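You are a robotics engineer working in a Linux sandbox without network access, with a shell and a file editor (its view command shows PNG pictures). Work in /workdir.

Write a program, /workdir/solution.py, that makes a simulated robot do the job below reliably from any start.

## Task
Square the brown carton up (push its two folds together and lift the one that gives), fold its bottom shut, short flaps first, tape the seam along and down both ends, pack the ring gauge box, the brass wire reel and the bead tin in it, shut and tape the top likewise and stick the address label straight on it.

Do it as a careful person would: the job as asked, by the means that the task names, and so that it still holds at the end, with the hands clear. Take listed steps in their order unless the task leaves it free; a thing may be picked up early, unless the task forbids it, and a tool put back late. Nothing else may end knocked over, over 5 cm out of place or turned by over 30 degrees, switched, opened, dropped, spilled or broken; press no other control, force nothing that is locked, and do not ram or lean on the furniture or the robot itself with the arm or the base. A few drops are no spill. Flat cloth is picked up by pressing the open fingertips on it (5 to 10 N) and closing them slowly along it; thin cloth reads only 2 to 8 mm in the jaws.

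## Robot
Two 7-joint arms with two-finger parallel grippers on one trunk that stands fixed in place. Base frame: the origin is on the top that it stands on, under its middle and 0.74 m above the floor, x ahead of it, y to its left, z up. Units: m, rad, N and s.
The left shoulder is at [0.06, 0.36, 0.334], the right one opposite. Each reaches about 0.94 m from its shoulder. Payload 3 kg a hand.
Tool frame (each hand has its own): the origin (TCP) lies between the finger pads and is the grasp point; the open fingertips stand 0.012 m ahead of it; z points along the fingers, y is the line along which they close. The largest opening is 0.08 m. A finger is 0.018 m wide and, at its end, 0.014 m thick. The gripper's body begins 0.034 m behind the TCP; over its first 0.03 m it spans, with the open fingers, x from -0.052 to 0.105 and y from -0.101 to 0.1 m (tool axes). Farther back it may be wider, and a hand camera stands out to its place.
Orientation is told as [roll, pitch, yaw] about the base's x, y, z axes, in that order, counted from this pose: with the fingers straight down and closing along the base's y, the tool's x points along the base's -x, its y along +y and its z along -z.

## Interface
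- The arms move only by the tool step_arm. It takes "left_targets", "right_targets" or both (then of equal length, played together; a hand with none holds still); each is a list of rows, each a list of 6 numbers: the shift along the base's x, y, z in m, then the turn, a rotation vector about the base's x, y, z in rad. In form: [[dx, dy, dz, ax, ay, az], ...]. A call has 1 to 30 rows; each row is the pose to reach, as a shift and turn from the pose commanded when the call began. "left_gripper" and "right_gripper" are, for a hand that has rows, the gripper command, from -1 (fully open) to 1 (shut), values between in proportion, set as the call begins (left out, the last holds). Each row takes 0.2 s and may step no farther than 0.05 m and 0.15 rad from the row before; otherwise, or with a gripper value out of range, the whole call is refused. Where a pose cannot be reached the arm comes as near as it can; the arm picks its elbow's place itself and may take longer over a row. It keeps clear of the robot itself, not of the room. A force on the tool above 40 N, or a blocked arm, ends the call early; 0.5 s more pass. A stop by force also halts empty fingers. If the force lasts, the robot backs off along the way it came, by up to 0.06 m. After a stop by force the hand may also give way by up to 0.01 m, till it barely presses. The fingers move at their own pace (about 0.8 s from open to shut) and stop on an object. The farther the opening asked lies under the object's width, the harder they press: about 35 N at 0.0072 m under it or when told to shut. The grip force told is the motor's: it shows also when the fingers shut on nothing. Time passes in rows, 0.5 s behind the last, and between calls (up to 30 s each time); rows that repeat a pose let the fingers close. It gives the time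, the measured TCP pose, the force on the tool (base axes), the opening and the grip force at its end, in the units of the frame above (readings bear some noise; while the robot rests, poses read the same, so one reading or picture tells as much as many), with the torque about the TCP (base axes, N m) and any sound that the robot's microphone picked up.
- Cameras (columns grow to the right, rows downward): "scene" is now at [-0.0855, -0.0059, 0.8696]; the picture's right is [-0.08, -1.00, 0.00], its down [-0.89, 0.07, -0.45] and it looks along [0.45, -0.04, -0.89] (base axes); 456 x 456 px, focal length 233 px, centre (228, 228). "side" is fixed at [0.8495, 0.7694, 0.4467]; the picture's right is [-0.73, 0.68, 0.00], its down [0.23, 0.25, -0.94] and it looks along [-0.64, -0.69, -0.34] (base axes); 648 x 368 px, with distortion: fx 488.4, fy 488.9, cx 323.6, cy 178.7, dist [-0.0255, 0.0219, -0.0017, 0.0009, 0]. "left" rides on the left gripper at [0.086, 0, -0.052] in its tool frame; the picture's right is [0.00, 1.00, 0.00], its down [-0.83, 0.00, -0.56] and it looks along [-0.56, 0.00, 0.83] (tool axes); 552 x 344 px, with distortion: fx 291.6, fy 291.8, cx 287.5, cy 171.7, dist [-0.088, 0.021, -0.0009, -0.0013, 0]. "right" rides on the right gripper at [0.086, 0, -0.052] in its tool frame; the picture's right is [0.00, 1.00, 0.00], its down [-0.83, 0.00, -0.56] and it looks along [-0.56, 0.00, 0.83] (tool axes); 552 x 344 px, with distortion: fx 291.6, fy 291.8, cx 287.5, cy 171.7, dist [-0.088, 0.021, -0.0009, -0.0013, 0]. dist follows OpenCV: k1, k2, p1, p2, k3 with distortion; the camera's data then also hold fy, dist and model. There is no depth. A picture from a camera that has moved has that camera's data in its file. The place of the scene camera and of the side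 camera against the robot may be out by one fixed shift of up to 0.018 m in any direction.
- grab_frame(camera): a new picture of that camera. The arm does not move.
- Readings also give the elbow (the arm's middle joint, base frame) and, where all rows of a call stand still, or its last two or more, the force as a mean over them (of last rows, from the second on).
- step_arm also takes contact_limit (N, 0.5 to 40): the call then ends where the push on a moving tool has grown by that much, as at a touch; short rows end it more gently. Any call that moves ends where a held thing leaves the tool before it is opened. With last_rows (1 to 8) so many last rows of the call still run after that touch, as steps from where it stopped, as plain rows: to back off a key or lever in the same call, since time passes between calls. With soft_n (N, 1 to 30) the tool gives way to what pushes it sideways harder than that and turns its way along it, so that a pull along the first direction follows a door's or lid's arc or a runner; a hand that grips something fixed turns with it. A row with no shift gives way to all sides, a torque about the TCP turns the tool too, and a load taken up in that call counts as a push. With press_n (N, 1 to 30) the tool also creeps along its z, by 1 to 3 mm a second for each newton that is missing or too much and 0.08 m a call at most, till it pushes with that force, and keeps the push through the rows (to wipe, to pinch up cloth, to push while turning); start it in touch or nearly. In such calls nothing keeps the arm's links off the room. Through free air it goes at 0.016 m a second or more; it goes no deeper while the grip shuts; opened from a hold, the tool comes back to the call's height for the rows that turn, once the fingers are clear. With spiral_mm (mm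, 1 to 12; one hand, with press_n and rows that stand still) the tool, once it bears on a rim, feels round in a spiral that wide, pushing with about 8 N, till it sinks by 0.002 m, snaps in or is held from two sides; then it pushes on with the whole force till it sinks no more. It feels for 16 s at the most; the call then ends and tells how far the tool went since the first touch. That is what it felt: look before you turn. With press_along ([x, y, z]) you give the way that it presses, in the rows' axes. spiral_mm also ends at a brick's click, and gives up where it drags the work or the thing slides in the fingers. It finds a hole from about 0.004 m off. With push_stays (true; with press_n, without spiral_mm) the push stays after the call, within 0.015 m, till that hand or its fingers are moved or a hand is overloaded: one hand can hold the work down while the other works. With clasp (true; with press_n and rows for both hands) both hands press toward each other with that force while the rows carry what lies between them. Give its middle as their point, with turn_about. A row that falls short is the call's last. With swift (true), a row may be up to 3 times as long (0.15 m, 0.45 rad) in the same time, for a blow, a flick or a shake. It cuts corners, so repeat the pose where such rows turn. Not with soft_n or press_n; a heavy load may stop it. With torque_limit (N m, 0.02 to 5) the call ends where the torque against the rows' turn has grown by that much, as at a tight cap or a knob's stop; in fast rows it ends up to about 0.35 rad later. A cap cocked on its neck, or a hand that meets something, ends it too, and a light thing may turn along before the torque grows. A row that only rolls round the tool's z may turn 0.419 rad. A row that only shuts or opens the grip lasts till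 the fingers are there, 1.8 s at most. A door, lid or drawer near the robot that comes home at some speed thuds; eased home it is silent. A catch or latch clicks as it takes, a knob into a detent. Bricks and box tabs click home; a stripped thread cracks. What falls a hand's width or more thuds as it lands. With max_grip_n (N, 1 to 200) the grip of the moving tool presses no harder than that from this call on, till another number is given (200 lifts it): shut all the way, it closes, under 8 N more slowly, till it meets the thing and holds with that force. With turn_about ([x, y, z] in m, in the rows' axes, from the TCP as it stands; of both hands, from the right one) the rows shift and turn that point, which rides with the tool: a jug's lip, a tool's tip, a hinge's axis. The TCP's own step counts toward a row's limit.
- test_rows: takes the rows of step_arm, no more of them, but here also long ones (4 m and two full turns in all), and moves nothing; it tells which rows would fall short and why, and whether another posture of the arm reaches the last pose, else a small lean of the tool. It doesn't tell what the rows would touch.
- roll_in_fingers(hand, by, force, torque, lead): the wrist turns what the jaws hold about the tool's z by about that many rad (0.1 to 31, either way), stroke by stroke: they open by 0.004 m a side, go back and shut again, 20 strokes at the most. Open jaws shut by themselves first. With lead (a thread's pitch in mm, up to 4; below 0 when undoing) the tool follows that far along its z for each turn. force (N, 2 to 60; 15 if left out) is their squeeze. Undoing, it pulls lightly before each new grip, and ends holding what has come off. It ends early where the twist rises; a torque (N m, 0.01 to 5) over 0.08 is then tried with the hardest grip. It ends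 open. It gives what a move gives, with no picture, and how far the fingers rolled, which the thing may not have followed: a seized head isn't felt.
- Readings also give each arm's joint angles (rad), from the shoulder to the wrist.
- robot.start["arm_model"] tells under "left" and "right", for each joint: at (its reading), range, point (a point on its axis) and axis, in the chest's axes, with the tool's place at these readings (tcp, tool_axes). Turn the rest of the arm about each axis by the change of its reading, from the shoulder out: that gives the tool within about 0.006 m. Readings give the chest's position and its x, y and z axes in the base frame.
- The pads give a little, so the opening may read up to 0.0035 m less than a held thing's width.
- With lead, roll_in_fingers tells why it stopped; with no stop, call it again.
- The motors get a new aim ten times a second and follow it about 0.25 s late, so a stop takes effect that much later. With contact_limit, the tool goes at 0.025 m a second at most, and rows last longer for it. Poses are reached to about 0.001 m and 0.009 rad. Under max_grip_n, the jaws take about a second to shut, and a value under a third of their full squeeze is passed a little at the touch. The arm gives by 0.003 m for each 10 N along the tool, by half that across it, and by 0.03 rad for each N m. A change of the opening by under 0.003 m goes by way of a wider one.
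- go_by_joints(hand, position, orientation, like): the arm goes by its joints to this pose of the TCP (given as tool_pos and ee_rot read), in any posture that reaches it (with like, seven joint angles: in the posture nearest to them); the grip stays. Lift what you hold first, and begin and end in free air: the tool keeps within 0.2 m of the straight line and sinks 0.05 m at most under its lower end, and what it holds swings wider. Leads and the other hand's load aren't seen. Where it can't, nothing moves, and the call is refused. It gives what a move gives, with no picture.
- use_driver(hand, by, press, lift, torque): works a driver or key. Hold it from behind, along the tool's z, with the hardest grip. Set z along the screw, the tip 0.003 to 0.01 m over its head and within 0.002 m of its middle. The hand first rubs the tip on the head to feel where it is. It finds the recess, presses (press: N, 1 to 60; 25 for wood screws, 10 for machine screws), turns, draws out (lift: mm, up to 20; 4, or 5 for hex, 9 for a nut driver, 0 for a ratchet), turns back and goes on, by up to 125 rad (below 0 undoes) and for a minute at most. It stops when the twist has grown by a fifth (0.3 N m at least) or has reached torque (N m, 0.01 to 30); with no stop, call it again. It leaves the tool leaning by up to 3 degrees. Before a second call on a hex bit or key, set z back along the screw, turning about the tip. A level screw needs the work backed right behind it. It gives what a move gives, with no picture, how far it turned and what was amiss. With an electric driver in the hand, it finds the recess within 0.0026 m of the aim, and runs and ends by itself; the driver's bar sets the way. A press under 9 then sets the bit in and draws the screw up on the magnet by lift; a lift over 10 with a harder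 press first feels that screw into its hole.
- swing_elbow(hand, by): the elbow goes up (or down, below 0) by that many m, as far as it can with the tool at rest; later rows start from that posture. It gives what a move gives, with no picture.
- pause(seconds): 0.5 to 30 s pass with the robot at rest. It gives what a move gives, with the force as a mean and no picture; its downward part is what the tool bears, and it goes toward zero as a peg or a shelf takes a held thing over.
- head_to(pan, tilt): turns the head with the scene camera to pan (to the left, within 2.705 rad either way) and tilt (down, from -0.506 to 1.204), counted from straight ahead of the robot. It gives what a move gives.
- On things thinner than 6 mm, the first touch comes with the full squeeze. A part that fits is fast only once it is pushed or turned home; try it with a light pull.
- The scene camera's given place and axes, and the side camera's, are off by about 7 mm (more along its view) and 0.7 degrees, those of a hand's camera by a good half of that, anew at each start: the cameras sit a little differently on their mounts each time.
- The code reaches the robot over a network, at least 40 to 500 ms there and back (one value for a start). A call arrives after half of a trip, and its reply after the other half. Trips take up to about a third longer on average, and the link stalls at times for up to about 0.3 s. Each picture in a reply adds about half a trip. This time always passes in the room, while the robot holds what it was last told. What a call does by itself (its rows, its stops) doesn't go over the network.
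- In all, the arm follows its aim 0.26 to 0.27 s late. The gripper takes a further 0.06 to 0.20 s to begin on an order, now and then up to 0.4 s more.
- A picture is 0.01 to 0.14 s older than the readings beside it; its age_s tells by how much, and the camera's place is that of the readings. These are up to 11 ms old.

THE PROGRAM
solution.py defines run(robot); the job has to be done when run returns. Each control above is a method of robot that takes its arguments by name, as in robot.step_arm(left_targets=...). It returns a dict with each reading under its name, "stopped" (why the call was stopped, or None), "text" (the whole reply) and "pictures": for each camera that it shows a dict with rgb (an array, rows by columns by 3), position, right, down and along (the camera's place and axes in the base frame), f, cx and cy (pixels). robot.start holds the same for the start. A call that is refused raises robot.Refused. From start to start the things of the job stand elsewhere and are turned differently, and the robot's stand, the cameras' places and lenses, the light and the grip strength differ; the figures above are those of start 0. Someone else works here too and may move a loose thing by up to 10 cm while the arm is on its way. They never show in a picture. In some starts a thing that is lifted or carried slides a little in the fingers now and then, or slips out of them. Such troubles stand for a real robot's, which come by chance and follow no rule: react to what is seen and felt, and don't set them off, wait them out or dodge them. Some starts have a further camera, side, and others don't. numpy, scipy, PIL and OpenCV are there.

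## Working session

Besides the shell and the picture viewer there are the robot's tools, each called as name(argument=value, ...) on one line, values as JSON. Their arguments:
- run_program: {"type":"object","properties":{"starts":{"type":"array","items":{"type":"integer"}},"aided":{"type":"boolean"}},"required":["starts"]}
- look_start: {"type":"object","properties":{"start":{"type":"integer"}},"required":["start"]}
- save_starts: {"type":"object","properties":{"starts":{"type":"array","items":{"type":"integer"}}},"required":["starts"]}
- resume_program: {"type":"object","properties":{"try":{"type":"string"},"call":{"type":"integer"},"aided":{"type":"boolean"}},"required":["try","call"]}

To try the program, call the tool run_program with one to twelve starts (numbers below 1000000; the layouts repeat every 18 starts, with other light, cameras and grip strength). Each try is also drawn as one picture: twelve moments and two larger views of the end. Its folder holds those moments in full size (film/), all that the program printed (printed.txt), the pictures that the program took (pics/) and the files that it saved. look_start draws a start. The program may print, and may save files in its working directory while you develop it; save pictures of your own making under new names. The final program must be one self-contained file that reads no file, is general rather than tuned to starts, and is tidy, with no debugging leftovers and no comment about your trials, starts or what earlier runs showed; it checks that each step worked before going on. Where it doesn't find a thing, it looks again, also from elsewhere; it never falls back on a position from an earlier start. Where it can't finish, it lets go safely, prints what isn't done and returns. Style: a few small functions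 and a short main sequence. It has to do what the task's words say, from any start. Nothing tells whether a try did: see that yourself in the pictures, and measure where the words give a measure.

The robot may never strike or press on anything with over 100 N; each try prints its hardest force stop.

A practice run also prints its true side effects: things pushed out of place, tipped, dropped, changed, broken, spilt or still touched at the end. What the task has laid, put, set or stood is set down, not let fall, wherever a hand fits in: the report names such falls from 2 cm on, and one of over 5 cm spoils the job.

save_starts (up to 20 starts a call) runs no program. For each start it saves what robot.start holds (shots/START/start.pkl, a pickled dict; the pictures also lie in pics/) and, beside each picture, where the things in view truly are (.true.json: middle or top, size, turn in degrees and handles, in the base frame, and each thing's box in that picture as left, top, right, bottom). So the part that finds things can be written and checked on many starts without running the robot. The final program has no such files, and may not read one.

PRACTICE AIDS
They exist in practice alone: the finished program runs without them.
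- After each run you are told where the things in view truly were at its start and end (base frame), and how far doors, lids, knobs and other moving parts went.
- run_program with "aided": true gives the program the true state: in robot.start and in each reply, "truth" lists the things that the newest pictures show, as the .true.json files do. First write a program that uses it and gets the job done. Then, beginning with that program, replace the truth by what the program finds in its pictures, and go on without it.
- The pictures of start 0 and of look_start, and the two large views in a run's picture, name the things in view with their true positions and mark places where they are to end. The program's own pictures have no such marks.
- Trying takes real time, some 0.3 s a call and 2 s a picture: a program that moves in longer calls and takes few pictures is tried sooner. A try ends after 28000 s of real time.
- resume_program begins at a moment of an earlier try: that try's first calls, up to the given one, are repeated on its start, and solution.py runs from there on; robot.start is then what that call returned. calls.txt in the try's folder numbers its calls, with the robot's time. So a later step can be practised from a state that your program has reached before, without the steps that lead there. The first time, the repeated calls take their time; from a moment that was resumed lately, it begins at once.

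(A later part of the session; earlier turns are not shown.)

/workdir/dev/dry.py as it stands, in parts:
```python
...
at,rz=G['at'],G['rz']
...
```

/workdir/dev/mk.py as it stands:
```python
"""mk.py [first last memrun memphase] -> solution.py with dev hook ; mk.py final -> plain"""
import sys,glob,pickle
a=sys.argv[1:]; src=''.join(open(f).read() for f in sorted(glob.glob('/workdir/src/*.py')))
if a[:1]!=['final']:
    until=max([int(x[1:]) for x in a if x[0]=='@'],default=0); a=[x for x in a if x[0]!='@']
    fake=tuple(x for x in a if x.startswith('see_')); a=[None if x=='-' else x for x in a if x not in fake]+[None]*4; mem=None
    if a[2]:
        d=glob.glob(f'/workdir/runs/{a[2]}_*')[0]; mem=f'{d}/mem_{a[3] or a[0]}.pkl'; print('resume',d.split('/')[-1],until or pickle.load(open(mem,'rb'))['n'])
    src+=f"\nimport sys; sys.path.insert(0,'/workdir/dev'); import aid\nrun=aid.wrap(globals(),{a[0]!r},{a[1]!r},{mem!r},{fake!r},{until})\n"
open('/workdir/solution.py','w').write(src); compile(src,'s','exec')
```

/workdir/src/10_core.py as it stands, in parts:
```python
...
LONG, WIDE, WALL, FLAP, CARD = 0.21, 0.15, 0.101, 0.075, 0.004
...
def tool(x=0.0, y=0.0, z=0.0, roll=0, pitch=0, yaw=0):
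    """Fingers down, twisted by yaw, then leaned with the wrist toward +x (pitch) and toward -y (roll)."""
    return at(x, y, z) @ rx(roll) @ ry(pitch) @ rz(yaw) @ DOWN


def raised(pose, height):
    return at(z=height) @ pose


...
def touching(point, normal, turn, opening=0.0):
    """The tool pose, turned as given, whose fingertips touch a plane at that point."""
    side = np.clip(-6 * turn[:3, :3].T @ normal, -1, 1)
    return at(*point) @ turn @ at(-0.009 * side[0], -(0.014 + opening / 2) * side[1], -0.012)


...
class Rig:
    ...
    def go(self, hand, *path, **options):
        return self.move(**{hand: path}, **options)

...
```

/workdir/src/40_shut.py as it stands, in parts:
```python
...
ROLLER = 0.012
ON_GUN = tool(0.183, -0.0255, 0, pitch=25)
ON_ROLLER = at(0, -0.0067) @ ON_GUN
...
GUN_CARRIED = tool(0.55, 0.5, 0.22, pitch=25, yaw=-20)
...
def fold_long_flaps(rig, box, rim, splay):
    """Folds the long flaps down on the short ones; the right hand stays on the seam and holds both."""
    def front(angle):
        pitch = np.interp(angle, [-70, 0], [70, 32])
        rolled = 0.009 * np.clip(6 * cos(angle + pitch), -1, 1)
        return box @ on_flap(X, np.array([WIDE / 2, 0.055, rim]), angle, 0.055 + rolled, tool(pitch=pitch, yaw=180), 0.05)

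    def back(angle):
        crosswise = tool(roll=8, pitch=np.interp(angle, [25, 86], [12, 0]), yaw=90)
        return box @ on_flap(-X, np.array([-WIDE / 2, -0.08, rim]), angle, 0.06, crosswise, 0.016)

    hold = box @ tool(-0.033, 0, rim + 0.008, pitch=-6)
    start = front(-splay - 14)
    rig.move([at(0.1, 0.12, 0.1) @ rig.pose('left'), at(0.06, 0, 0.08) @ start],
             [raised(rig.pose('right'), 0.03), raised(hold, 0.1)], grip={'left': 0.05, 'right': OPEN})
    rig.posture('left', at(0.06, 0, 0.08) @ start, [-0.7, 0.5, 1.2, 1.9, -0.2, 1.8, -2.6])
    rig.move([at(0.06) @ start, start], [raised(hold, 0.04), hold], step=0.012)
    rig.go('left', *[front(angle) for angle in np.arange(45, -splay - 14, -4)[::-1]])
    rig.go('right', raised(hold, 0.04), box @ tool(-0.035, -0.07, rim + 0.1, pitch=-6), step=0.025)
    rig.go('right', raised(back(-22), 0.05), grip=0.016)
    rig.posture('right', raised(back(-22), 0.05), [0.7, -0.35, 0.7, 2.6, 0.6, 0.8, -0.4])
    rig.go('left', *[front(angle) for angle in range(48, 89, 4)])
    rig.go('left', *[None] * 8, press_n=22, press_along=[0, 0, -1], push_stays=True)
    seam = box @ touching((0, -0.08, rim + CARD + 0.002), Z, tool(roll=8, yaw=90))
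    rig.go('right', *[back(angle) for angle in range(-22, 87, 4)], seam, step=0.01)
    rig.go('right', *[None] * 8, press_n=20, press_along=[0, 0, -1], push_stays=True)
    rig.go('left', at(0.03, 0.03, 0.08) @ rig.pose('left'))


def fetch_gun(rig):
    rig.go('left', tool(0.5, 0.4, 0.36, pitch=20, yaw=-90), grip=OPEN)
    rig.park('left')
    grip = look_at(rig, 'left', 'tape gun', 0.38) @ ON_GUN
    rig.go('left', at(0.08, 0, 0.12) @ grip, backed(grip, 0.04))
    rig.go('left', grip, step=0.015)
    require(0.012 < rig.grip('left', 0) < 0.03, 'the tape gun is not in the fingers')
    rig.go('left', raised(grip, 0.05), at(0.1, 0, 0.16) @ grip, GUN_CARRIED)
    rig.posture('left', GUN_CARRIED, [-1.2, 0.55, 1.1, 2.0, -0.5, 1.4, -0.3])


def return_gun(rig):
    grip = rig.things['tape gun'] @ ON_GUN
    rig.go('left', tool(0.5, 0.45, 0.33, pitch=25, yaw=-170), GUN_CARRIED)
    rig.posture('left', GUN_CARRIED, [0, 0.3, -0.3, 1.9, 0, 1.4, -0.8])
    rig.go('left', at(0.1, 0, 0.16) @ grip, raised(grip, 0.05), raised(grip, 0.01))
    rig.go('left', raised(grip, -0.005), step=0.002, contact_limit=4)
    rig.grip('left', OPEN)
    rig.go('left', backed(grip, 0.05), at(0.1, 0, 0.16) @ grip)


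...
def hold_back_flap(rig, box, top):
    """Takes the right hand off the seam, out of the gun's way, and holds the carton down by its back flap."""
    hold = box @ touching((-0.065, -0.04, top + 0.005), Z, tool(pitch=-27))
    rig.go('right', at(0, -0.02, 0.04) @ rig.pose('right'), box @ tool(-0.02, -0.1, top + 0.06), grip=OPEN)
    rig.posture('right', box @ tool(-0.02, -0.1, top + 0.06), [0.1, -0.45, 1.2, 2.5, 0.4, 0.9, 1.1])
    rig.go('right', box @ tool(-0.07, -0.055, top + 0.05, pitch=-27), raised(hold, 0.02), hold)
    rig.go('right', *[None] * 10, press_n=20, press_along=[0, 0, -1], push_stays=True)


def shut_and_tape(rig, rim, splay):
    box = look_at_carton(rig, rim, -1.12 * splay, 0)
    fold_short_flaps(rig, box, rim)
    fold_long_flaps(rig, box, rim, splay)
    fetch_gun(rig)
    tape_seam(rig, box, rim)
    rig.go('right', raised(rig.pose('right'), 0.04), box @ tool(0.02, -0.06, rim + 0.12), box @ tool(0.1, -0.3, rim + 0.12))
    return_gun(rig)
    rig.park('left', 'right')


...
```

```bash
cd /workdir; python - <<'E'
s=open('src/40_shut.py').read()
s=s.replace("[0.1, -0.45, 1.2, 2.5, 0.4, 0.9, 1.1]","[0.1, -0.5, 1.3, 2.5, 0.6, 0.9, 0.9]")
s=s.replace("touching((-0.065, -0.04, top + 0.005), Z, tool(pitch=-27))","touching((-0.066, -0.032, top + 0.005), Z, tool(pitch=-26))")
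s=s.replace("rig.go('right', box @ tool(-0.07, -0.055, top + 0.05, pitch=-27), raised(hold, 0.02), hold)","rig.go('right', box @ tool(-0.06, -0.07, top + 0.055, pitch=-14), raised(hold, 0.025), hold)")
s=s.replace("np.array([-WIDE / 2, -0.08, rim])","np.array([-WIDE / 2, -0.082, rim])").replace("touching((0, -0.08, rim + CARD + 0.002), Z, tool(roll=8","touching((0, -0.082, rim + CARD + 0.002), Z, tool(roll=10").replace("crosswise = tool(roll=8","crosswise = tool(roll=10")
s=s.replace("box @ tool(0.02, -0.06, rim + 0.12), box @ tool(0.1, -0.3, rim + 0.12))","box @ tool(0.05, -0.04, rim + 0.12), box @ tool(0.2, -0.25, rim + 0.15))")
open('src/40_shut.py','w').write(s)
E
cd dev; (python dry.py 13,11,0 shut_bottom -v > /tmp/a.txt 2>&1 &  python dry.py 13,11,0 shut_top -v > /tmp/b.txt 2>&1; wait); cat /tmp/a.txt /tmp/b.txt | grep -E "==|hold_back.*(71[01]|posture)|LINKS|SING|ARMS|gap=-|m=-" | cut -c1-200
```

```text
== 13 shut_bottom
hold_back_flap:709 right posture [ 0.2 -0.4  1.   2.6  0.5  0.9  1.1] -> [ 0.1 -0.6  1.2  2.6  0.7  1.   1. ]
hold_back_flap:710 R m=0.51(j4) gap=0.012 l6-pole q=[-0.2 -0.9 1.6 2.4 0.6 0.8 1.3]
hold_back_flap:711 R m=0.66(j4) gap=0.012 l6-pole q=[-0.2 -0.9 1.6 2.4 0.6 0.8 1.3]
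== 11 shut_bottom
hold_back_flap:709 right posture [ 0.2 -0.3  0.9  2.5  0.3  0.8  1.1] -> [-0.1 -0.5  1.2  2.5  0.6  0.9  0.9]
hold_back_flap:710 R m=0.54(j4) gap=0.048 l5b-pole q=[-0.3 -0.8 1.7 2.4 0.5 0.8 1.3]
hold_back_flap:711 R m=0.67(j4) gap=0.048 l5b-pole q=[-0.3 -0.8 1.7 2.4 0.5 0.8 1.3]
== 0 shut_bottom
hold_back_flap:709 right posture [ 0.2 -0.2  0.9  2.5  0.3  0.8  1.1] -> [-0.2 -0.4  1.2  2.5  0.5  0.9  0.9]
hold_back_flap:710 R m=0.57(j4) gap=0.058 l5b-pole q=[-0.4 -0.8 1.7 2.4 0.5 0.7 1.2]
hold_back_flap:711 R m=0.68(j4) gap=0.058 l5b-pole q=[-0.4 -0.8 1.7 2.4 0.5 0.7 1.2]
== 13 shut_top
fold_long_flaps:633 L m=0.37(j4) gap=0.065 l7b-table q=[-1.3 0.6 1.7 2.7 -0.3 1.2 -2.5] | LINKS 0.033 l7-l6
fold_long_flaps:633 L m=0.35(j4) gap=0.077 hand-l5b q=[-1.3 0.6 1.7 2.7 -0.3 1.1 -2.5] | LINKS 0.031 l7-l6
hold_back_flap:709 right posture [ 0.3 -0.1  1.   2.6  0.2  0.6  1.3] -> [-0.1 -0.4  1.5  2.6  0.7  0.7  1. ]
hold_back_flap:710 R m=0.46(j4) gap=0.007 l6-pole q=[-0.3 -0.9 1.9 2.4 0.6 0.7 1.3]
hold_back_flap:711 R m=0.66(j4) gap=0.007 l6-pole q=[-0.3 -0.9 1.9 2.4 0.6 0.7 1.3]
== 11 shut_top
hold_back_flap:709 right posture [ 0.5 -0.   0.7  2.6  0.   0.6  1.3] -> [-0.4 -0.4  1.6  2.6  0.7  0.7  0.9]
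hold_back_flap:710 R m=0.51(j4) gap=0.026 l5b-pole q=[-0.4 -0.9 1.9 2.4 0.6 0.6 1.2]
hold_back_flap:711 R m=0.67(j4) gap=0.026 l5b-pole q=[-0.4 -0.9 1.9 2.4 0.6 0.6 1.2]
== 0 shut_top
hold_back_flap:709 right posture [ 0.5  0.   0.6  2.6 -0.   0.6  1.3] -> [-0.5 -0.5  1.6  2.5  0.7  0.7  0.8]
hold_back_flap:710 R m=0.54(j4) gap=0.030 l5b-pole q=[-0.5 -0.9 1.9 2.3 0.7 0.6 1.1]
hold_back_flap:711 R m=0.69(j4) gap=0.030 l5b-pole q=[-0.5 -0.9 1.9 2.3 0.7 0.6 1.1]
```

```bash
cd /workdir; python - <<'E'
s=open('src/40_shut.py').read()
s=s.replace("tool(0.183, -0.0255","tool(0.186, -0.0255").replace("rig.go('left', raised(grip, 0.05), at(0.1, 0, 0.16) @ grip, GUN_CARRIED)","rig.go('left', at(0.01, 0, 0.02) @ grip, at(0.1, 0, 0.1) @ grip, GUN_CARRIED)")
s=s.replace("rig.go('left', at(0.1, 0, 0.16) @ grip, raised(grip, 0.05), raised(grip, 0.01))","rig.go('left', at(0.1, 0, 0.1) @ grip, at(0.01, 0, 0.025) @ grip, raised(grip, 0.01))")
open('src/40_shut.py','w').write(s)
E
cd dev; python dry.py 13,11 square_up,shut_bottom | cut -c1-200; cd ..; python dev/mk.py
```

```text
== 13 square_up
== 13 shut_bottom
fold_short_flaps:613 L m=0.02(j4) gap=0.051 cam-l1 q=[0.1 -0.6 0.1 3.0 0.7 1.3 -0.5]
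fold_short_flaps:613 L m=0.01(j4) gap=0.051 l5b-l2 q=[0.0 -0.5 0.0 2.7 0.6 1.5 -0.5]
== 11 square_up
== 11 shut_bottom
```

run_program(starts=[54,55,56,60,63,65,66,67], aided=true)

```text
start 54: the program ran to its end; ended at 780 s after 297 calls; force stops 0; side effects: none; picture: runs/042_start54/film.png
truly, at the start (base frame, m): brown carton middle [0.254, 0.135, 0.002], turned 90.0 degrees; ring gauge box middle [0.359, -0.137, 0.019], turned -79.0 degrees; brown carton inside top [0.299, 0.135, 0.079], turned 90.0 degrees; brass wire reel middle [0.268, -0.113, 0.017], turned -79.0 degrees; bead tin middle [0.284, -0.197, 0.018], turned -79.0 degrees; address label middle [0.08, -0.13, 0.075], turned 90.0 degrees; brown carton back bottom flap middle [0.343, 0.285, 0.011], turned to 0.0 degrees (shut 90.0, open 0.0); brown carton front bottom flap middle [0.343, 0.135, 0.002], turned to 0.0 degrees (shut 90.0, open 0.0); brown carton left bottom flap middle [0.339, 0.105, 0.008], turned to 0.0 degrees (shut 90.0, open 0.0); brown carton back wall middle [0.254, 0.285, 0.011], turned to 178.0 degrees (shut 90.0, open 0.0); brown carton left wall middle [0.254, 0.105, 0.008], turned to 2.0 degrees (shut 90.0, open 0.0); brown carton back top flap middle [0.165, 0.285, 0.011], turned to 0.0 degrees (shut 90.0, open 0.0)
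truly, at the end (base frame, m): brown carton middle [0.235, 0.149, 0.052], turned 80.0 degrees; address label middle [0.275, 0.122, 0.105], turned -11.0 degrees; brown carton right top flap middle [0.325, 0.206, 0.099], turned to 89.9 degrees (shut 90.0, open 0.0); brown carton right wall middle [0.331, 0.244, 0.052], turned to 87.5 degrees (shut 90.0, open 0.0); brown carton back top flap middle [0.35, 0.135, 0.103], turned to 89.9 degrees (shut 90.0, open 0.0); brown carton back wall middle [0.388, 0.128, 0.052], turned to 92.5 degrees (shut 90.0, open 0.0); brown carton front top flap middle [0.273, 0.143, 0.103], turned to 90.2 degrees (shut 90.0, open 0.0); brown carton left top flap middle [0.298, 0.071, 0.099], turned to 89.9 degrees (shut 90.0, open 0.0); picking tray middle [0.291, -0.148, 0.006], turned -72.0 degrees
truly, parts that move: brown carton back bottom flap turns from 90 (shut) to 0 (open) degrees: 0 at the start, -0.5 to 90.3 on the way, 90 at the end; brown carton front bottom flap turns from 90 (shut) to 0 (open) degrees: 0 at the start, -3.2 to 90.3 on the way, 90 at the end; brown carton left bottom flap turns from 90 (shut) to 0 (open) degrees: 0 at the start, 0 to 92 on the way, 89.7 at the end; brown carton back wall turns from 90 (shut) to 0 (open) degrees: 178 at the start, 45 to 178 on the way, 92.5 at the end; brown carton left wall turns from 90 (shut) to 0 (open) degrees: 2 at the start, 2 to 135 on the way, 87.5 at the end; brown carton back top flap turns from 90 (shut) to 0 (open) degrees: 0 at the start, -128.4 to 90.3 on the way, 89.9 at the end; brown carton left top flap turns from 90 (shut) to 0 (open) degrees: 0 at the start, -0.4 to 90 on the way, 89.9 at the end; brown carton front top flap turns from 90 (shut) to 0 (open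) degrees: 0 at the start, -2.5 to 90.3 on the way, 90.2 at the end
survey@0 square_up@5 shut_bottom@40 turn_over@105 pack@143 shut_top@194 stick_label@260 == end at call 295
   [297] final backb=90 backt=90 backW=92 frontb=90 frontt=90 leftt=90 rightt=90 rightW=88 box[0.331,0.13,0.019]/-11/0 tin[0.351,0.125,0.048]/34/0 reel[0.299,0.133,0.047]/53/0 label[0.275,0.122,0.105]/-11/0 tin/34 ([0.235, 0.149, 0.052], 80.0, 90) ([0.311, 0.136, 0.008], 80.0)

start 55: the program ran to its end; ended at 728 s after 282 calls; force stops 1, the hardest at 40 N; side effects: kit label is still touched; picture: runs/042_start55/film.png
truly, at the start (base frame, m): brown carton middle [0.254, 0.135, 0.002], turned 90.0 degrees; ring gauge box middle [0.325, -0.152, 0.019], turned -4.0 degrees; brown carton inside top [0.299, 0.135, 0.079], turned 90.0 degrees; brass wire reel middle [0.277, -0.234, 0.017], turned -4.0 degrees; bead tin middle [0.363, -0.24, 0.018], turned -4.0 degrees; address label middle [0.08, -0.13, 0.075], turned 90.0 degrees; brown carton back bottom flap middle [0.343, 0.285, 0.011], turned to 0.0 degrees (shut 90.0, open 0.0); brown carton front bottom flap middle [0.343, 0.135, 0.002], turned to 0.0 degrees (shut 90.0, open 0.0); brown carton left bottom flap middle [0.339, 0.105, 0.008], turned to 0.0 degrees (shut 90.0, open 0.0); brown carton back wall middle [0.254, 0.285, 0.011], turned to 178.0 degrees (shut 90.0, open 0.0); brown carton left wall middle [0.254, 0.105, 0.008], turned to 2.0 degrees (shut 90.0, open 0.0); brown carton back top flap middle [0.165, 0.285, 0.011], turned to 0.0 degrees (shut 90.0, open 0.0); brown carton left top flap middle [0.169, 0.105, 0.008], turned to 0.0 degrees (shut 90.0, open 0.0); brown carton front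 top flap middle [0.165, 0.135, 0.002], turned to 0.0 degrees (shut 90.0, open 0.0)
truly, at the end (base frame, m): brown carton middle [0.235, 0.148, 0.053], turned 80.0 degrees; address label middle [0.271, 0.133, 0.123], turned -10.0 degrees; brown carton left top flap middle [0.299, 0.071, 0.099], turned to 89.9 degrees (shut 90.0, open 0.0); brown carton front top flap middle [0.273, 0.142, 0.103], turned to 90.2 degrees (shut 90.0, open 0.0); brown carton right top flap middle [0.325, 0.206, 0.099], turned to 89.9 degrees (shut 90.0, open 0.0); brown carton left wall middle [0.294, 0.033, 0.052], turned to 87.5 degrees (shut 90.0, open 0.0); brown carton back top flap middle [0.35, 0.135, 0.103], turned to 90.1 degrees (shut 90.0, open 0.0); brown carton left bottom flap middle [0.299, 0.071, 0.006], turned to 89.7 degrees (shut 90.0, open 0.0); brown carton back wall middle [0.388, 0.129, 0.052], turned to 92.5 degrees (shut 90.0, open 0.0); brown carton right wall middle [0.33, 0.244, 0.052], turned to 87.5 degrees (shut 90.0, open 0.0); picking tray middle [0.322, -0.197, 0.006], turned -4.0 degrees; label feeder middle [0.054, -0.13, 0.038], turned 90.0 degrees; red tape gun middle [0.214, 0.542, 0.029], turned -170.0 degrees
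truly, parts that move: brown carton back bottom flap turns from 90 (shut) to 0 (open) degrees: 0 at the start, -0.4 to 90.3 on the way, 89.9 at the end; brown carton front bottom flap turns from 90 (shut) to 0 (open) degrees: 0 at the start, -2.6 to 90.3 on the way, 89.9 at the end; brown carton left bottom flap turns from 90 (shut) to 0 (open) degrees: 0 at the start, 0 to 91.2 on the way, 89.7 at the end; brown carton back wall turns from 90 (shut) to 0 (open) degrees: 178 at the start, 45 to 178 on the way, 92.5 at the end; brown carton left wall turns from 90 (shut) to 0 (open) degrees: 2 at the start, 2 to 135 on the way, 87.5 at the end; brown carton back top flap turns from 90 (shut) to 0 (open) degrees: 0 at the start, -129.1 to 90.3 on the way, 90.1 at the end; brown carton left top flap turns from 90 (shut) to 0 (open) degrees: 0 at the start, -0.8 to 90.1 on the way, 89.9 at the end; brown carton front top flap turns from 90 (shut) to 0 (open) degrees: 0 at the start, -2.4 to 90.3 on the way, 90.2 at the end
survey@0 square_up@5 shut_bottom@41 turn_over@106 pack@144 shut_top@196 stick_label@262 FAILED at call 280: Trouble('a move was stopped in row 17 (left hand): the force on the tool passed its limit at 40 N (the readings are from after the stop); the commanded pose is now the measured one') require:26 <- move:181 <- go:189 <- stick_label:926 <- run:81
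   [282] final backb=90 backt=90 backW=92 frontb=90 frontt=90 leftb=90 leftt=90 leftW=88 rightt=90 rightW=88 box[0.329,0.13,0.019]/170/0 tin[0.355,0.128,0.048]/107/0 reel[0.297,0.138,0.047]/122/0 label[0.271,0.133,0.123]/-10/16 tin/107 ([0.235, 0.148, 0.053], 80.0, 90) ([0.311, 0.135, 0.008], 80.0)

start 56: the program ran to its end; ended at 759 s after 297 calls; force stops 0; side effects: none; picture: runs/042_start56/film.png
truly, at the start (base frame, m): brown carton middle [0.254, 0.135, 0.002], turned 90.0 degrees; ring gauge box middle [0.299, -0.213, 0.019], turned -76.0 degrees; brown carton inside top [0.299, 0.135, 0.079], turned 90.0 degrees; brass wire reel middle [0.206, -0.193, 0.017], turned -76.0 degrees; bead tin middle [0.227, -0.276, 0.018], turned -76.0 degrees; address label middle [0.08, -0.13, 0.075], turned 90.0 degrees; brown carton front bottom flap middle [0.343, 0.135, 0.002], turned to 0.0 degrees (shut 90.0, open 0.0); brown carton left bottom flap middle [0.339, 0.105, 0.008], turned to 0.0 degrees (shut 90.0, open 0.0); brown carton back bottom flap middle [0.343, 0.285, 0.011], turned to 0.0 degrees (shut 90.0, open 0.0)
truly, at the end (base frame, m): brown carton middle [0.235, 0.148, 0.052], turned 80.0 degrees; address label middle [0.277, 0.125, 0.105], turned -10.0 degrees; brown carton right top flap middle [0.325, 0.205, 0.099], turned to 89.9 degrees (shut 90.0, open 0.0); brown carton right wall middle [0.33, 0.243, 0.052], turned to 87.5 degrees (shut 90.0, open 0.0); brown carton back top flap middle [0.35, 0.134, 0.103], turned to 89.9 degrees (shut 90.0, open 0.0); brown carton back wall middle [0.388, 0.127, 0.052], turned to 92.5 degrees (shut 90.0, open 0.0); brown carton front top flap middle [0.273, 0.141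, 0.103], turned to 90.2 degrees (shut 90.0, open 0.0); brown carton left top flap middle [0.298, 0.07, 0.099], turned to 89.9 degrees (shut 90.0, open 0.0); picking tray middle [0.255, -0.224, 0.006], turned -76.0 degrees; brown carton front bottom flap middle [0.273, 0.141, 0.002], turned to 90.0 degrees (shut 90.0, open 0.0)
truly, parts that move: brown carton front bottom flap turns from 90 (shut) to 0 (open) degrees: 0 at the start, -1.6 to 90.3 on the way, 90 at the end; brown carton left bottom flap turns from 90 (shut) to 0 (open) degrees: 0 at the start, 0 to 92 on the way, 89.7 at the end; brown carton back bottom flap turns from 90 (shut) to 0 (open) degrees: 0 at the start, -0.8 to 90.3 on the way, 90 at the end; brown carton back wall turns from 90 (shut) to 0 (open) degrees: 178 at the start, 45 to 178 on the way, 92.5 at the end; brown carton back top flap turns from 90 (shut) to 0 (open) degrees: 0 at the start, -128.9 to 90.3 on the way, 89.9 at the end; brown carton left wall turns from 90 (shut) to 0 (open) degrees: 2 at the start, 2 to 135 on the way, 87.5 at the end; brown carton front top flap turns from 90 (shut) to 0 (open) degrees: 0 at the start, -2.4 to 90.3 on the way, 90.2 at the end; brown carton left top flap turns from 90 (shut) to 0 (open) degrees: 0 at the start, 0 to 90.3 on the way, 89.9 at the end
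survey@0 square_up@5 shut_bottom@40 turn_over@105 pack@143 shut_top@194 stick_label@260 == end at call 295
   [297] final backb=90 backt=90 backW=92 frontb=90 frontt=90 leftt=90 rightt=90 rightW=88 box[0.321,0.132,0.019]/-12/0 tin[0.349,0.127,0.048]/33/0 reel[0.294,0.136,0.047]/64/0 label[0.277,0.125,0.105]/-10/0 tin/33 ([0.235, 0.148, 0.052], 80.0, 90) ([0.311, 0.134, 0.008], 80.0)

start 60: the program ran to its end; ended at 809 s after 297 calls; force stops 0; side effects: none; picture: runs/042_start60/film.png
truly, at the start (base frame, m): ring gauge box middle [0.271, -0.22, 0.019], turned -117.0 degrees; brown carton inside top [0.332, 0.178, 0.079], turned 94.0 degrees; brass wire reel middle [0.215, -0.144, 0.017], turned -117.0 degrees; bead tin middle [0.176, -0.22, 0.018], turned -117.0 degrees; address label middle [0.044, -0.146, 0.075], turned 91.0 degrees; brown carton back bottom flap middle [0.364, 0.33, 0.011], turned to 0.0 degrees (shut 90.0, open 0.0); brown carton front bottom flap middle [0.376, 0.181, 0.002], turned to 0.0 degrees (shut 90.0, open 0.0); brown carton left bottom flap middle [0.374, 0.151, 0.008], turned to 0.0 degrees (shut 90.0, open 0.0); brown carton back wall middle [0.276, 0.324, 0.011], turned to 178.0 degrees (shut 90.0, open 0.0); brown carton left wall middle [0.289, 0.144, 0.008], turned to 2.0 degrees (shut 90.0, open 0.0); brown carton back top flap middle [0.187, 0.317, 0.011], turned to 0.0 degrees (shut 90.0, open 0.0)
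truly, at the end (base frame, m): brown carton middle [0.234, 0.148, 0.052], turned 81.0 degrees; address label middle [0.275, 0.127, 0.105], turned -10.0 degrees; brown carton right top flap middle [0.323, 0.207, 0.099], turned to 89.9 degrees (shut 90.0, open 0.0); brown carton right wall middle [0.327, 0.245, 0.052], turned to 87.5 degrees (shut 90.0, open 0.0); brown carton back top flap middle [0.349, 0.136, 0.103], turned to 89.9 degrees (shut 90.0, open 0.0); brown carton back wall middle [0.387, 0.13, 0.052], turned to 92.5 degrees (shut 90.0, open 0.0); brown carton front top flap middle [0.272, 0.142, 0.103], turned to 90.2 degrees (shut 90.0, open 0.0); brown carton left top flap middle [0.298, 0.071, 0.099], turned to 89.9 degrees (shut 90.0, open 0.0); picking tray middle [0.231, -0.199, 0.006], turned -117.0 degrees
truly, parts that move: brown carton back bottom flap turns from 90 (shut) to 0 (open) degrees: 0 at the start, -0.8 to 90.3 on the way, 90 at the end; brown carton front bottom flap turns from 90 (shut) to 0 (open) degrees: 0 at the start, -3 to 90.3 on the way, 90 at the end; brown carton left bottom flap turns from 90 (shut) to 0 (open) degrees: 0 at the start, 0 to 91.6 on the way, 89.7 at the end; brown carton back wall turns from 90 (shut) to 0 (open) degrees: 178 at the start, 45 to 178 on the way, 92.5 at the end; brown carton left wall turns from 90 (shut) to 0 (open) degrees: 2 at the start, 2 to 135 on the way, 87.5 at the end; brown carton back top flap turns from 90 (shut) to 0 (open) degrees: 0 at the start, -128.3 to 90.3 on the way, 89.9 at the end; brown carton front top flap turns from 90 (shut) to 0 (open) degrees: 0 at the start, -2.4 to 90.3 on the way, 90.2 at the end; brown carton left top flap turns from 90 (shut) to 0 (open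) degrees: 0 at the start, 0 to 90.6 on the way, 89.9 at the end
survey@0 square_up@5 shut_bottom@40 turn_over@105 pack@143 shut_top@194 stick_label@260 == end at call 295
   [297] final backb=90 backt=90 backW=92 frontb=90 frontt=90 leftt=90 rightt=90 rightW=88 box[0.324,0.132,0.019]/-11/0 tin[0.347,0.128,0.048]/23/0 reel[0.295,0.137,0.047]/-7/0 label[0.275,0.127,0.105]/-10/0 tin/23 ([0.234, 0.148, 0.052], 81.0, 90) ([0.31, 0.136, 0.008], 81.0)

start 63: the program ran to its end; ended at 76 s after 37 calls; force stops 0; side effects: none; picture: runs/042_start63/film.png
truly, at the start (base frame, m): brown carton middle [0.299, 0.159, 0.002], turned 104.0 degrees; ring gauge box middle [0.231, -0.128, 0.019], turned 85.0 degrees; brown carton inside top [0.342, 0.17, 0.079], turned 104.0 degrees; brass wire reel middle [0.312, -0.177, 0.017], turned 85.0 degrees; bead tin middle [0.319, -0.091, 0.018], turned 85.0 degrees; address label middle [0.079, -0.166, 0.075], turned 108.0 degrees; brown carton back bottom flap middle [0.348, 0.326, 0.011], turned to 0.0 degrees (shut 90.0, open 0.0); brown carton right bottom flap middle [0.337, 0.354, 0.004], turned to -0.0 degrees (shut 90.0, open 0.0); brown carton front bottom flap middle [0.385, 0.181, 0.002], turned to 0.0 degrees (shut 90.0, open 0.0); brown carton left bottom flap middle [0.389, 0.151, 0.008], turned to 0.0 degrees (shut 90.0, open 0.0); picking tray middle [0.276, -0.132, 0.006], turned 85.0 degrees; brown carton back wall middle [0.262, 0.305, 0.011], turned to 178.0 degrees (shut 90.0, open 0.0)
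truly, at the end (base frame, m): brown carton middle [0.327, 0.139, 0.002], turned 84.0 degrees; ring gauge box middle [0.231, -0.128, 0.019], turned 85.0 degrees; brown carton inside top [0.372, 0.135, 0.079], turned 84.0 degrees; brass wire reel middle [0.312, -0.177, 0.017], turned 85.0 degrees; bead tin middle [0.319, -0.091, 0.018], turned 85.0 degrees; address label middle [0.079, -0.166, 0.075], turned 108.0 degrees; picking tray middle [0.276, -0.132, 0.006], turned 85.0 degrees; brown carton right bottom flap middle [0.431, 0.309, 0.004], turned to 0.0 degrees (shut 90.0, open 0.0); brown carton back bottom flap middle [0.432, 0.279, 0.011], turned to 0.0 degrees (shut 90.0, open 0.0); brown carton back wall middle [0.343, 0.288, 0.011], turned to 178.0 degrees (shut 90.0, open 0.0); brown carton left bottom flap middle [0.409, 0.1, 0.008], turned to 0.2 degrees (shut 90.0, open 0.0); brown carton back top flap middle [0.255, 0.298, 0.011], turned to 0.0 degrees (shut 90.0, open 0.0); brown carton left wall middle [0.324, 0.109, 0.008], turned to 2.0 degrees (shut 90.0, open 0.0); brown carton front bottom flap middle [0.416, 0.13, 0.002], turned to 0.1 degrees (shut 90.0, open 0.0); red tape gun middle [0.233, 0.52, 0.029], turned -168.0 degrees; brown carton left top flap middle [0.24, 0.118, 0.008], turned to 0.0 degrees (shut 90.0, open 0.0)
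truly, parts that move: brown carton back bottom flap turns from 90 (shut) to 0 (open) degrees: 0 at the start, 0 to 0 on the way, 0 at the end; brown carton right bottom flap turns from 90 (shut) to 0 (open) degrees: -0 at the start, -0 to -0 on the way, 0 at the end; brown carton front bottom flap turns from 90 (shut) to 0 (open) degrees: 0 at the start, 0 to 0.1 on the way, 0.1 at the end; brown carton left bottom flap turns from 90 (shut) to 0 (open) degrees: 0 at the start, 0 to 0.2 on the way, 0.2 at the end; brown carton back wall turns from 90 (shut) to 0 (open) degrees: 178 at the start, 178 to 178 on the way, 178 at the end; brown carton left wall turns from 90 (shut) to 0 (open) degrees: 2 at the start, 2 to 2 on the way, 2 at the end; brown carton back top flap turns from 90 (shut) to 0 (open) degrees: 0 at the start, 0 to 0 on the way, 0 at the end; brown carton left top flap turns from 90 (shut) to 0 (open) degrees: 0 at the start, 0 to 0 on the way, 0 at the end
survey@0 square_up@5 FAILED at call 35: Trouble('the flat carton does not slide to the edge') drag_to_edge:501 <- g:62 <- square_up:564 <- run:81
   [37] final backb=0 backt=0 backW=178 frontb=0 leftb=0 leftt=0 leftW=2 rightb=0 tin/85 ([0.327, 0.139, 0.002], 84.0, 0) ([0.372, 0.135, 0.079], 84.0)

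start 65: the program ran to its end; ended at 377 s after 142 calls; force stops 1, the hardest at 45 N; side effects: kit carton back top is still touched; kit carton front top is still touched; picture: runs/042_start65/film.png
truly, at the start (base frame, m): brown carton middle [0.156, 0.158, 0.002], turned 60.0 degrees; ring gauge box middle [0.204, -0.205, 0.019], turned 148.0 degrees; brown carton inside top [0.195, 0.136, 0.079], turned 60.0 degrees; brass wire reel middle [0.285, -0.156, 0.017], turned 148.0 degrees; bead tin middle [0.212, -0.11, 0.018], turned 148.0 degrees; address label middle [0.04, -0.133, 0.075], turned 83.0 degrees; brown carton right bottom flap middle [0.321, 0.27, 0.004], turned to -0.0 degrees (shut 90.0, open 0.0); brown carton back bottom flap middle [0.309, 0.242, 0.011], turned to 0.0 degrees (shut 90.0, open 0.0); brown carton back wall middle [0.232, 0.287, 0.011], turned to 178.0 degrees (shut 90.0, open 0.0); picking tray middle [0.228, -0.167, 0.006], turned 148.0 degrees; brown carton front bottom flap middle [0.233, 0.113, 0.002], turned to 0.0 degrees (shut 90.0, open 0.0); brown carton back top flap middle [0.156, 0.332, 0.011], turned to 0.0 degrees (shut 90.0, open 0.0); brown carton left bottom flap middle [0.214, 0.089, 0.008], turned to 0.0 degrees (shut 90.0, open 0.0)
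truly, at the end (base frame, m): brown carton middle [0.218, 0.15, 0.052], turned 77.0 degrees; ring gauge box middle [0.204, -0.205, 0.019], turned 148.0 degrees; brown carton inside top [0.293, 0.132, 0.008], turned 77.0 degrees; brass wire reel middle [0.285, -0.156, 0.017], turned 148.0 degrees; bead tin middle [0.212, -0.11, 0.018], turned 148.0 degrees; address label middle [0.04, -0.133, 0.075], turned 83.0 degrees; brown carton front top flap middle [0.216, 0.15, 0.141], turned to -2.2 degrees (shut 90.0, open 0.0); brown carton back top flap middle [0.364, 0.119, 0.141], turned to 6.9 degrees (shut 90.0, open 0.0); brown carton left top flap middle [0.269, 0.03, 0.137], turned to -0.1 degrees (shut 90.0, open 0.0); brown carton right top flap middle [0.317, 0.238, 0.137], turned to 0.4 degrees (shut 90.0, open 0.0); brown carton back wall middle [0.368, 0.118, 0.052], turned to 91.5 degrees (shut 90.0, open 0.0); brown carton left wall middle [0.269, 0.03, 0.052], turned to 88.5 degrees (shut 90.0, open 0.0); brown carton right wall middle [0.318, 0.238, 0.052], turned to 88.5 degrees (shut 90.0, open 0.0); brown carton front bottom flap middle [0.255, 0.141, 0.002], turned to 90.0 degrees (shut 90.0, open 0.0); brown carton left bottom flap middle [0.276, 0.067, 0.005], turned to 89.7 degrees (shut 90.0, open 0.0); brown carton back bottom flap middle [0.331, 0.127, 0.002], turned to 90.0 degrees (shut 90.0, open 0.0)
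truly, parts that move: brown carton right bottom flap turns from 90 (shut) to 0 (open) degrees: -0 at the start, -0 to 92.1 on the way, 88.9 at the end; brown carton back bottom flap turns from 90 (shut) to 0 (open) degrees: 0 at the start, -1 to 90 on the way, 90 at the end; brown carton back wall turns from 90 (shut) to 0 (open) degrees: 178 at the start, 45 to 178 on the way, 91.5 at the end; brown carton front bottom flap turns from 90 (shut) to 0 (open) degrees: 0 at the start, -2.8 to 90.4 on the way, 90 at the end; brown carton back top flap turns from 90 (shut) to 0 (open) degrees: 0 at the start, 0 to 18.7 on the way, 6.9 at the end; brown carton left bottom flap turns from 90 (shut) to 0 (open) degrees: 0 at the start, 0 to 91.9 on the way, 89.7 at the end; brown carton left wall turns from 90 (shut) to 0 (open) degrees: 2 at the start, 2 to 135 on the way, 88.5 at the end; brown carton front top flap turns from 90 (shut) to 0 (open) degrees: 0 at the start, -12.6 to 11 on the way, -2.2 at the end
survey@0 square_up@5 shut_bottom@46 turn_over@110 FAILED at call 140: Trouble('a move was stopped in row 11 (left hand): the force on the tool passed its limit at 45 N (the readings are from after the stop); the commanded pose is now the measured one') require:26 <- move:181 <- go:189 <- splay_front_flap:780 <- g:62
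   [142] final backb=90 backt=7 backW=92 frontb=90 frontt=-2 leftb=90 leftt=-0 leftW=88 rightt=0 rightW=88 tin/148 ([0.218, 0.15, 0.052], 77.0, 90) ([0.293, 0.132, 0.008], 77.0)

start 66: the program ran to its end; ended at 810 s after 280 calls; force stops 1, the hardest at 40 N; side effects: kit label is still touched; picture: runs/042_start66/film.png
truly, at the start (base frame, m): ring gauge box middle [0.215, -0.108, 0.019], turned 2.0 degrees; brown carton inside top [0.198, 0.079, 0.079], turned 56.0 degrees; brass wire reel middle [0.175, -0.194, 0.017], turned 2.0 degrees; bead tin middle [0.261, -0.192, 0.018], turned 2.0 degrees; address label middle [0.038, -0.181, 0.075], turned 84.0 degrees; brown carton right bottom flap middle [0.332, 0.205, 0.004], turned to -0.0 degrees (shut 90.0, open 0.0); brown carton back bottom flap middle [0.318, 0.178, 0.011], turned to 0.0 degrees (shut 90.0, open 0.0); picking tray middle [0.216, -0.153, 0.006], turned 2.0 degrees; brown carton right wall middle [0.261, 0.253, 0.004], turned to 2.0 degrees (shut 90.0, open 0.0)
truly, at the end (base frame, m): brown carton middle [0.207, 0.15, 0.053], turned 79.0 degrees; address label middle [0.247, 0.133, 0.12], turned -12.0 degrees; brown carton left top flap middle [0.269, 0.071, 0.099], turned to 89.9 degrees (shut 90.0, open 0.0); brown carton front top flap middle [0.244, 0.143, 0.103], turned to 90.2 degrees (shut 90.0, open 0.0); brown carton left wall middle [0.263, 0.034, 0.052], turned to 87.5 degrees (shut 90.0, open 0.0); brown carton right top flap middle [0.297, 0.206, 0.099], turned to 89.9 degrees (shut 90.0, open 0.0); brown carton back top flap middle [0.321, 0.134, 0.103], turned to 90.1 degrees (shut 90.0, open 0.0); brown carton left bottom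 flap middle [0.269, 0.071, 0.006], turned to 89.7 degrees (shut 90.0, open 0.0); brown carton back wall middle [0.359, 0.127, 0.052], turned to 92.5 degrees (shut 90.0, open 0.0); brown carton right wall middle [0.303, 0.244, 0.052], turned to 87.5 degrees (shut 90.0, open 0.0); picking tray middle [0.216, -0.153, 0.006], turned 2.0 degrees; label feeder middle [0.013, -0.179, 0.038], turned 84.0 degrees; red tape gun middle [0.151, 0.534, 0.029], turned -162.0 degrees; jig parts board middle [-0.006, 0.21, -0.217], turned 90.0 degrees
truly, parts that move: brown carton right bottom flap turns from 90 (shut) to 0 (open) degrees: -0 at the start, -0 to 91.6 on the way, 89.7 at the end; brown carton back bottom flap turns from 90 (shut) to 0 (open) degrees: 0 at the start, -0.9 to 90.3 on the way, 90 at the end; brown carton right wall turns from 90 (shut) to 0 (open) degrees: 2 at the start, 2 to 135 on the way, 87.5 at the end; brown carton back wall turns from 90 (shut) to 0 (open) degrees: 178 at the start, 45 to 178 on the way, 92.5 at the end; brown carton right top flap turns from 90 (shut) to 0 (open) degrees: -0 at the start, -0 to 90.7 on the way, 89.9 at the end; brown carton back top flap turns from 90 (shut) to 0 (open) degrees: 0 at the start, -125.6 to 90.3 on the way, 90.1 at the end; brown carton front bottom flap turns from 90 (shut) to 0 (open) degrees: 0 at the start, -2 to 90.3 on the way, 90 at the end; brown carton left bottom flap turns from 90 (shut) to 0 (open) degrees: 0 at the start, 0 to 91.6 on the way, 89.7 at the end
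survey@0 square_up@5 shut_bottom@40 turn_over@104 pack@142 shut_top@194 stick_label@260 FAILED at call 278: Trouble('a move was stopped in row 17 (left hand): the force on the tool passed its limit at 40 N (the readings are from after the stop) (hand on the other arm); the commanded pose is now the measured one') require:26 <- move:181 <- go:189 <- stick_label:926 <- run:81
   [280] final backb=90 backt=90 backW=92 frontb=90 frontt=90 leftb=90 leftt=90 leftW=88 rightt=90 rightW=88 box[0.3,0.129,0.019]/170/0 tin[0.324,0.127,0.048]/111/0 reel[0.263,0.137,0.047]/141/0 label[0.247,0.133,0.12]/-12/6 tin/111 ([0.207, 0.15, 0.053], 79.0, 90) ([0.283, 0.136, 0.008], 79.0)

start 67: the program ran to its end; ended at 534 s after 194 calls; force stops 0; side effects: kit reel was dropped, not set down; brass wire reel was let fall 7 cm into its place; picture: runs/042_start67/film.png
truly, at the start (base frame, m): brown carton middle [0.153, 0.143, 0.002], turned 96.0 degrees; ring gauge box middle [0.213, -0.097, 0.019], turned -18.0 degrees; brown carton inside top [0.197, 0.148, 0.079], turned 96.0 degrees; brass wire reel middle [0.147, -0.165, 0.017], turned -18.0 degrees; bead tin middle [0.228, -0.192, 0.018], turned -18.0 degrees; address label middle [0.008, -0.171, 0.075], turned 67.0 degrees
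truly, at the end (base frame, m): brown carton middle [0.162, 0.15, 0.052], turned 78.0 degrees; ring gauge box middle [0.249, 0.129, 0.019], turned 169.0 degrees; brown carton inside top [0.237, 0.133, 0.008], turned 78.0 degrees; brass wire reel middle [0.231, -0.225, 0.017], turned 92.0 degrees; bead tin middle [0.28, 0.122, 0.048], turned 107.0 degrees; address label middle [0.008, -0.171, 0.075], turned 67.0 degrees; brown carton left top flap middle [0.215, 0.032, 0.137], turned to -0.4 degrees (shut 90.0, open 0.0); picking tray middle [0.186, -0.149, 0.006], turned -14.0 degrees; brown carton left wall middle [0.215, 0.032, 0.052], turned to 87.5 degrees (shut 90.0, open 0.0); label feeder middle [-0.016, -0.161, 0.038], turned 67.0 degrees; brown carton right top flap middle [0.261, 0.24, 0.137], turned to 0.8 degrees (shut 90.0, open 0.0); brown carton left bottom flap middle [0.222, 0.07, 0.005], turned to 89.7 degrees (shut 90.0, open 0.0); brown carton front top flap middle [0.162, 0.15, 0.141], turned to -0.4 degrees (shut 90.0, open 0.0); brown carton back top flap middle [0.35, 0.115, 0.112], turned to -76.1 degrees (shut 90.0, open 0.0); brown carton back wall middle [0.314, 0.123, 0.052], turned to 92.5 degrees (shut 90.0, open 0.0); brown carton right wall middle [0.261, 0.241, 0.052], turned to 87.5 degrees (shut 90.0, open 0.0)
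truly, parts that move: brown carton back bottom flap turns from 90 (shut) to 0 (open) degrees: 0 at the start, 0 to 90.3 on the way, 90 at the end; brown carton front bottom flap turns from 90 (shut) to 0 (open) degrees: 0 at the start, -0.4 to 90.3 on the way, 90 at the end; brown carton left bottom flap turns from 90 (shut) to 0 (open) degrees: 0 at the start, 0 to 91.8 on the way, 89.7 at the end; brown carton back wall turns from 90 (shut) to 0 (open) degrees: 178 at the start, 45 to 178 on the way, 92.5 at the end; brown carton left wall turns from 90 (shut) to 0 (open) degrees: 2 at the start, 2 to 135 on the way, 87.5 at the end; brown carton left top flap turns from 90 (shut) to 0 (open) degrees: 0 at the start, -0.4 to 0 on the way, -0.4 at the end; brown carton front top flap turns from 90 (shut) to 0 (open) degrees: 0 at the start, -2.3 to 3.6 on the way, -0.4 at the end; brown carton back top flap turns from 90 (shut) to 0 (open) degrees: 0 at the start, -127.4 to 4.6 on the way, -76.1 at the end
survey@0 square_up@5 shut_bottom@46 turn_over@110 pack@148 FAILED at call 192: Trouble('a move was stopped in row 7 (right hand): the held thing left the tool; the commanded pose is now the measured one') require:26 <- move:181 <- go:189 <- pick:863 <- g:62
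   [194] final backt=-76 backW=92 frontt=-0 leftb=90 leftt=-0 leftW=88 rightt=1 rightW=88 box[0.249,0.129,0.019]/169/0 tin[0.28,0.122,0.048]/107/0 tin/107 ([0.162, 0.15, 0.052], 78.0, 90) ([0.237, 0.133, 0.008], 78.0)
```

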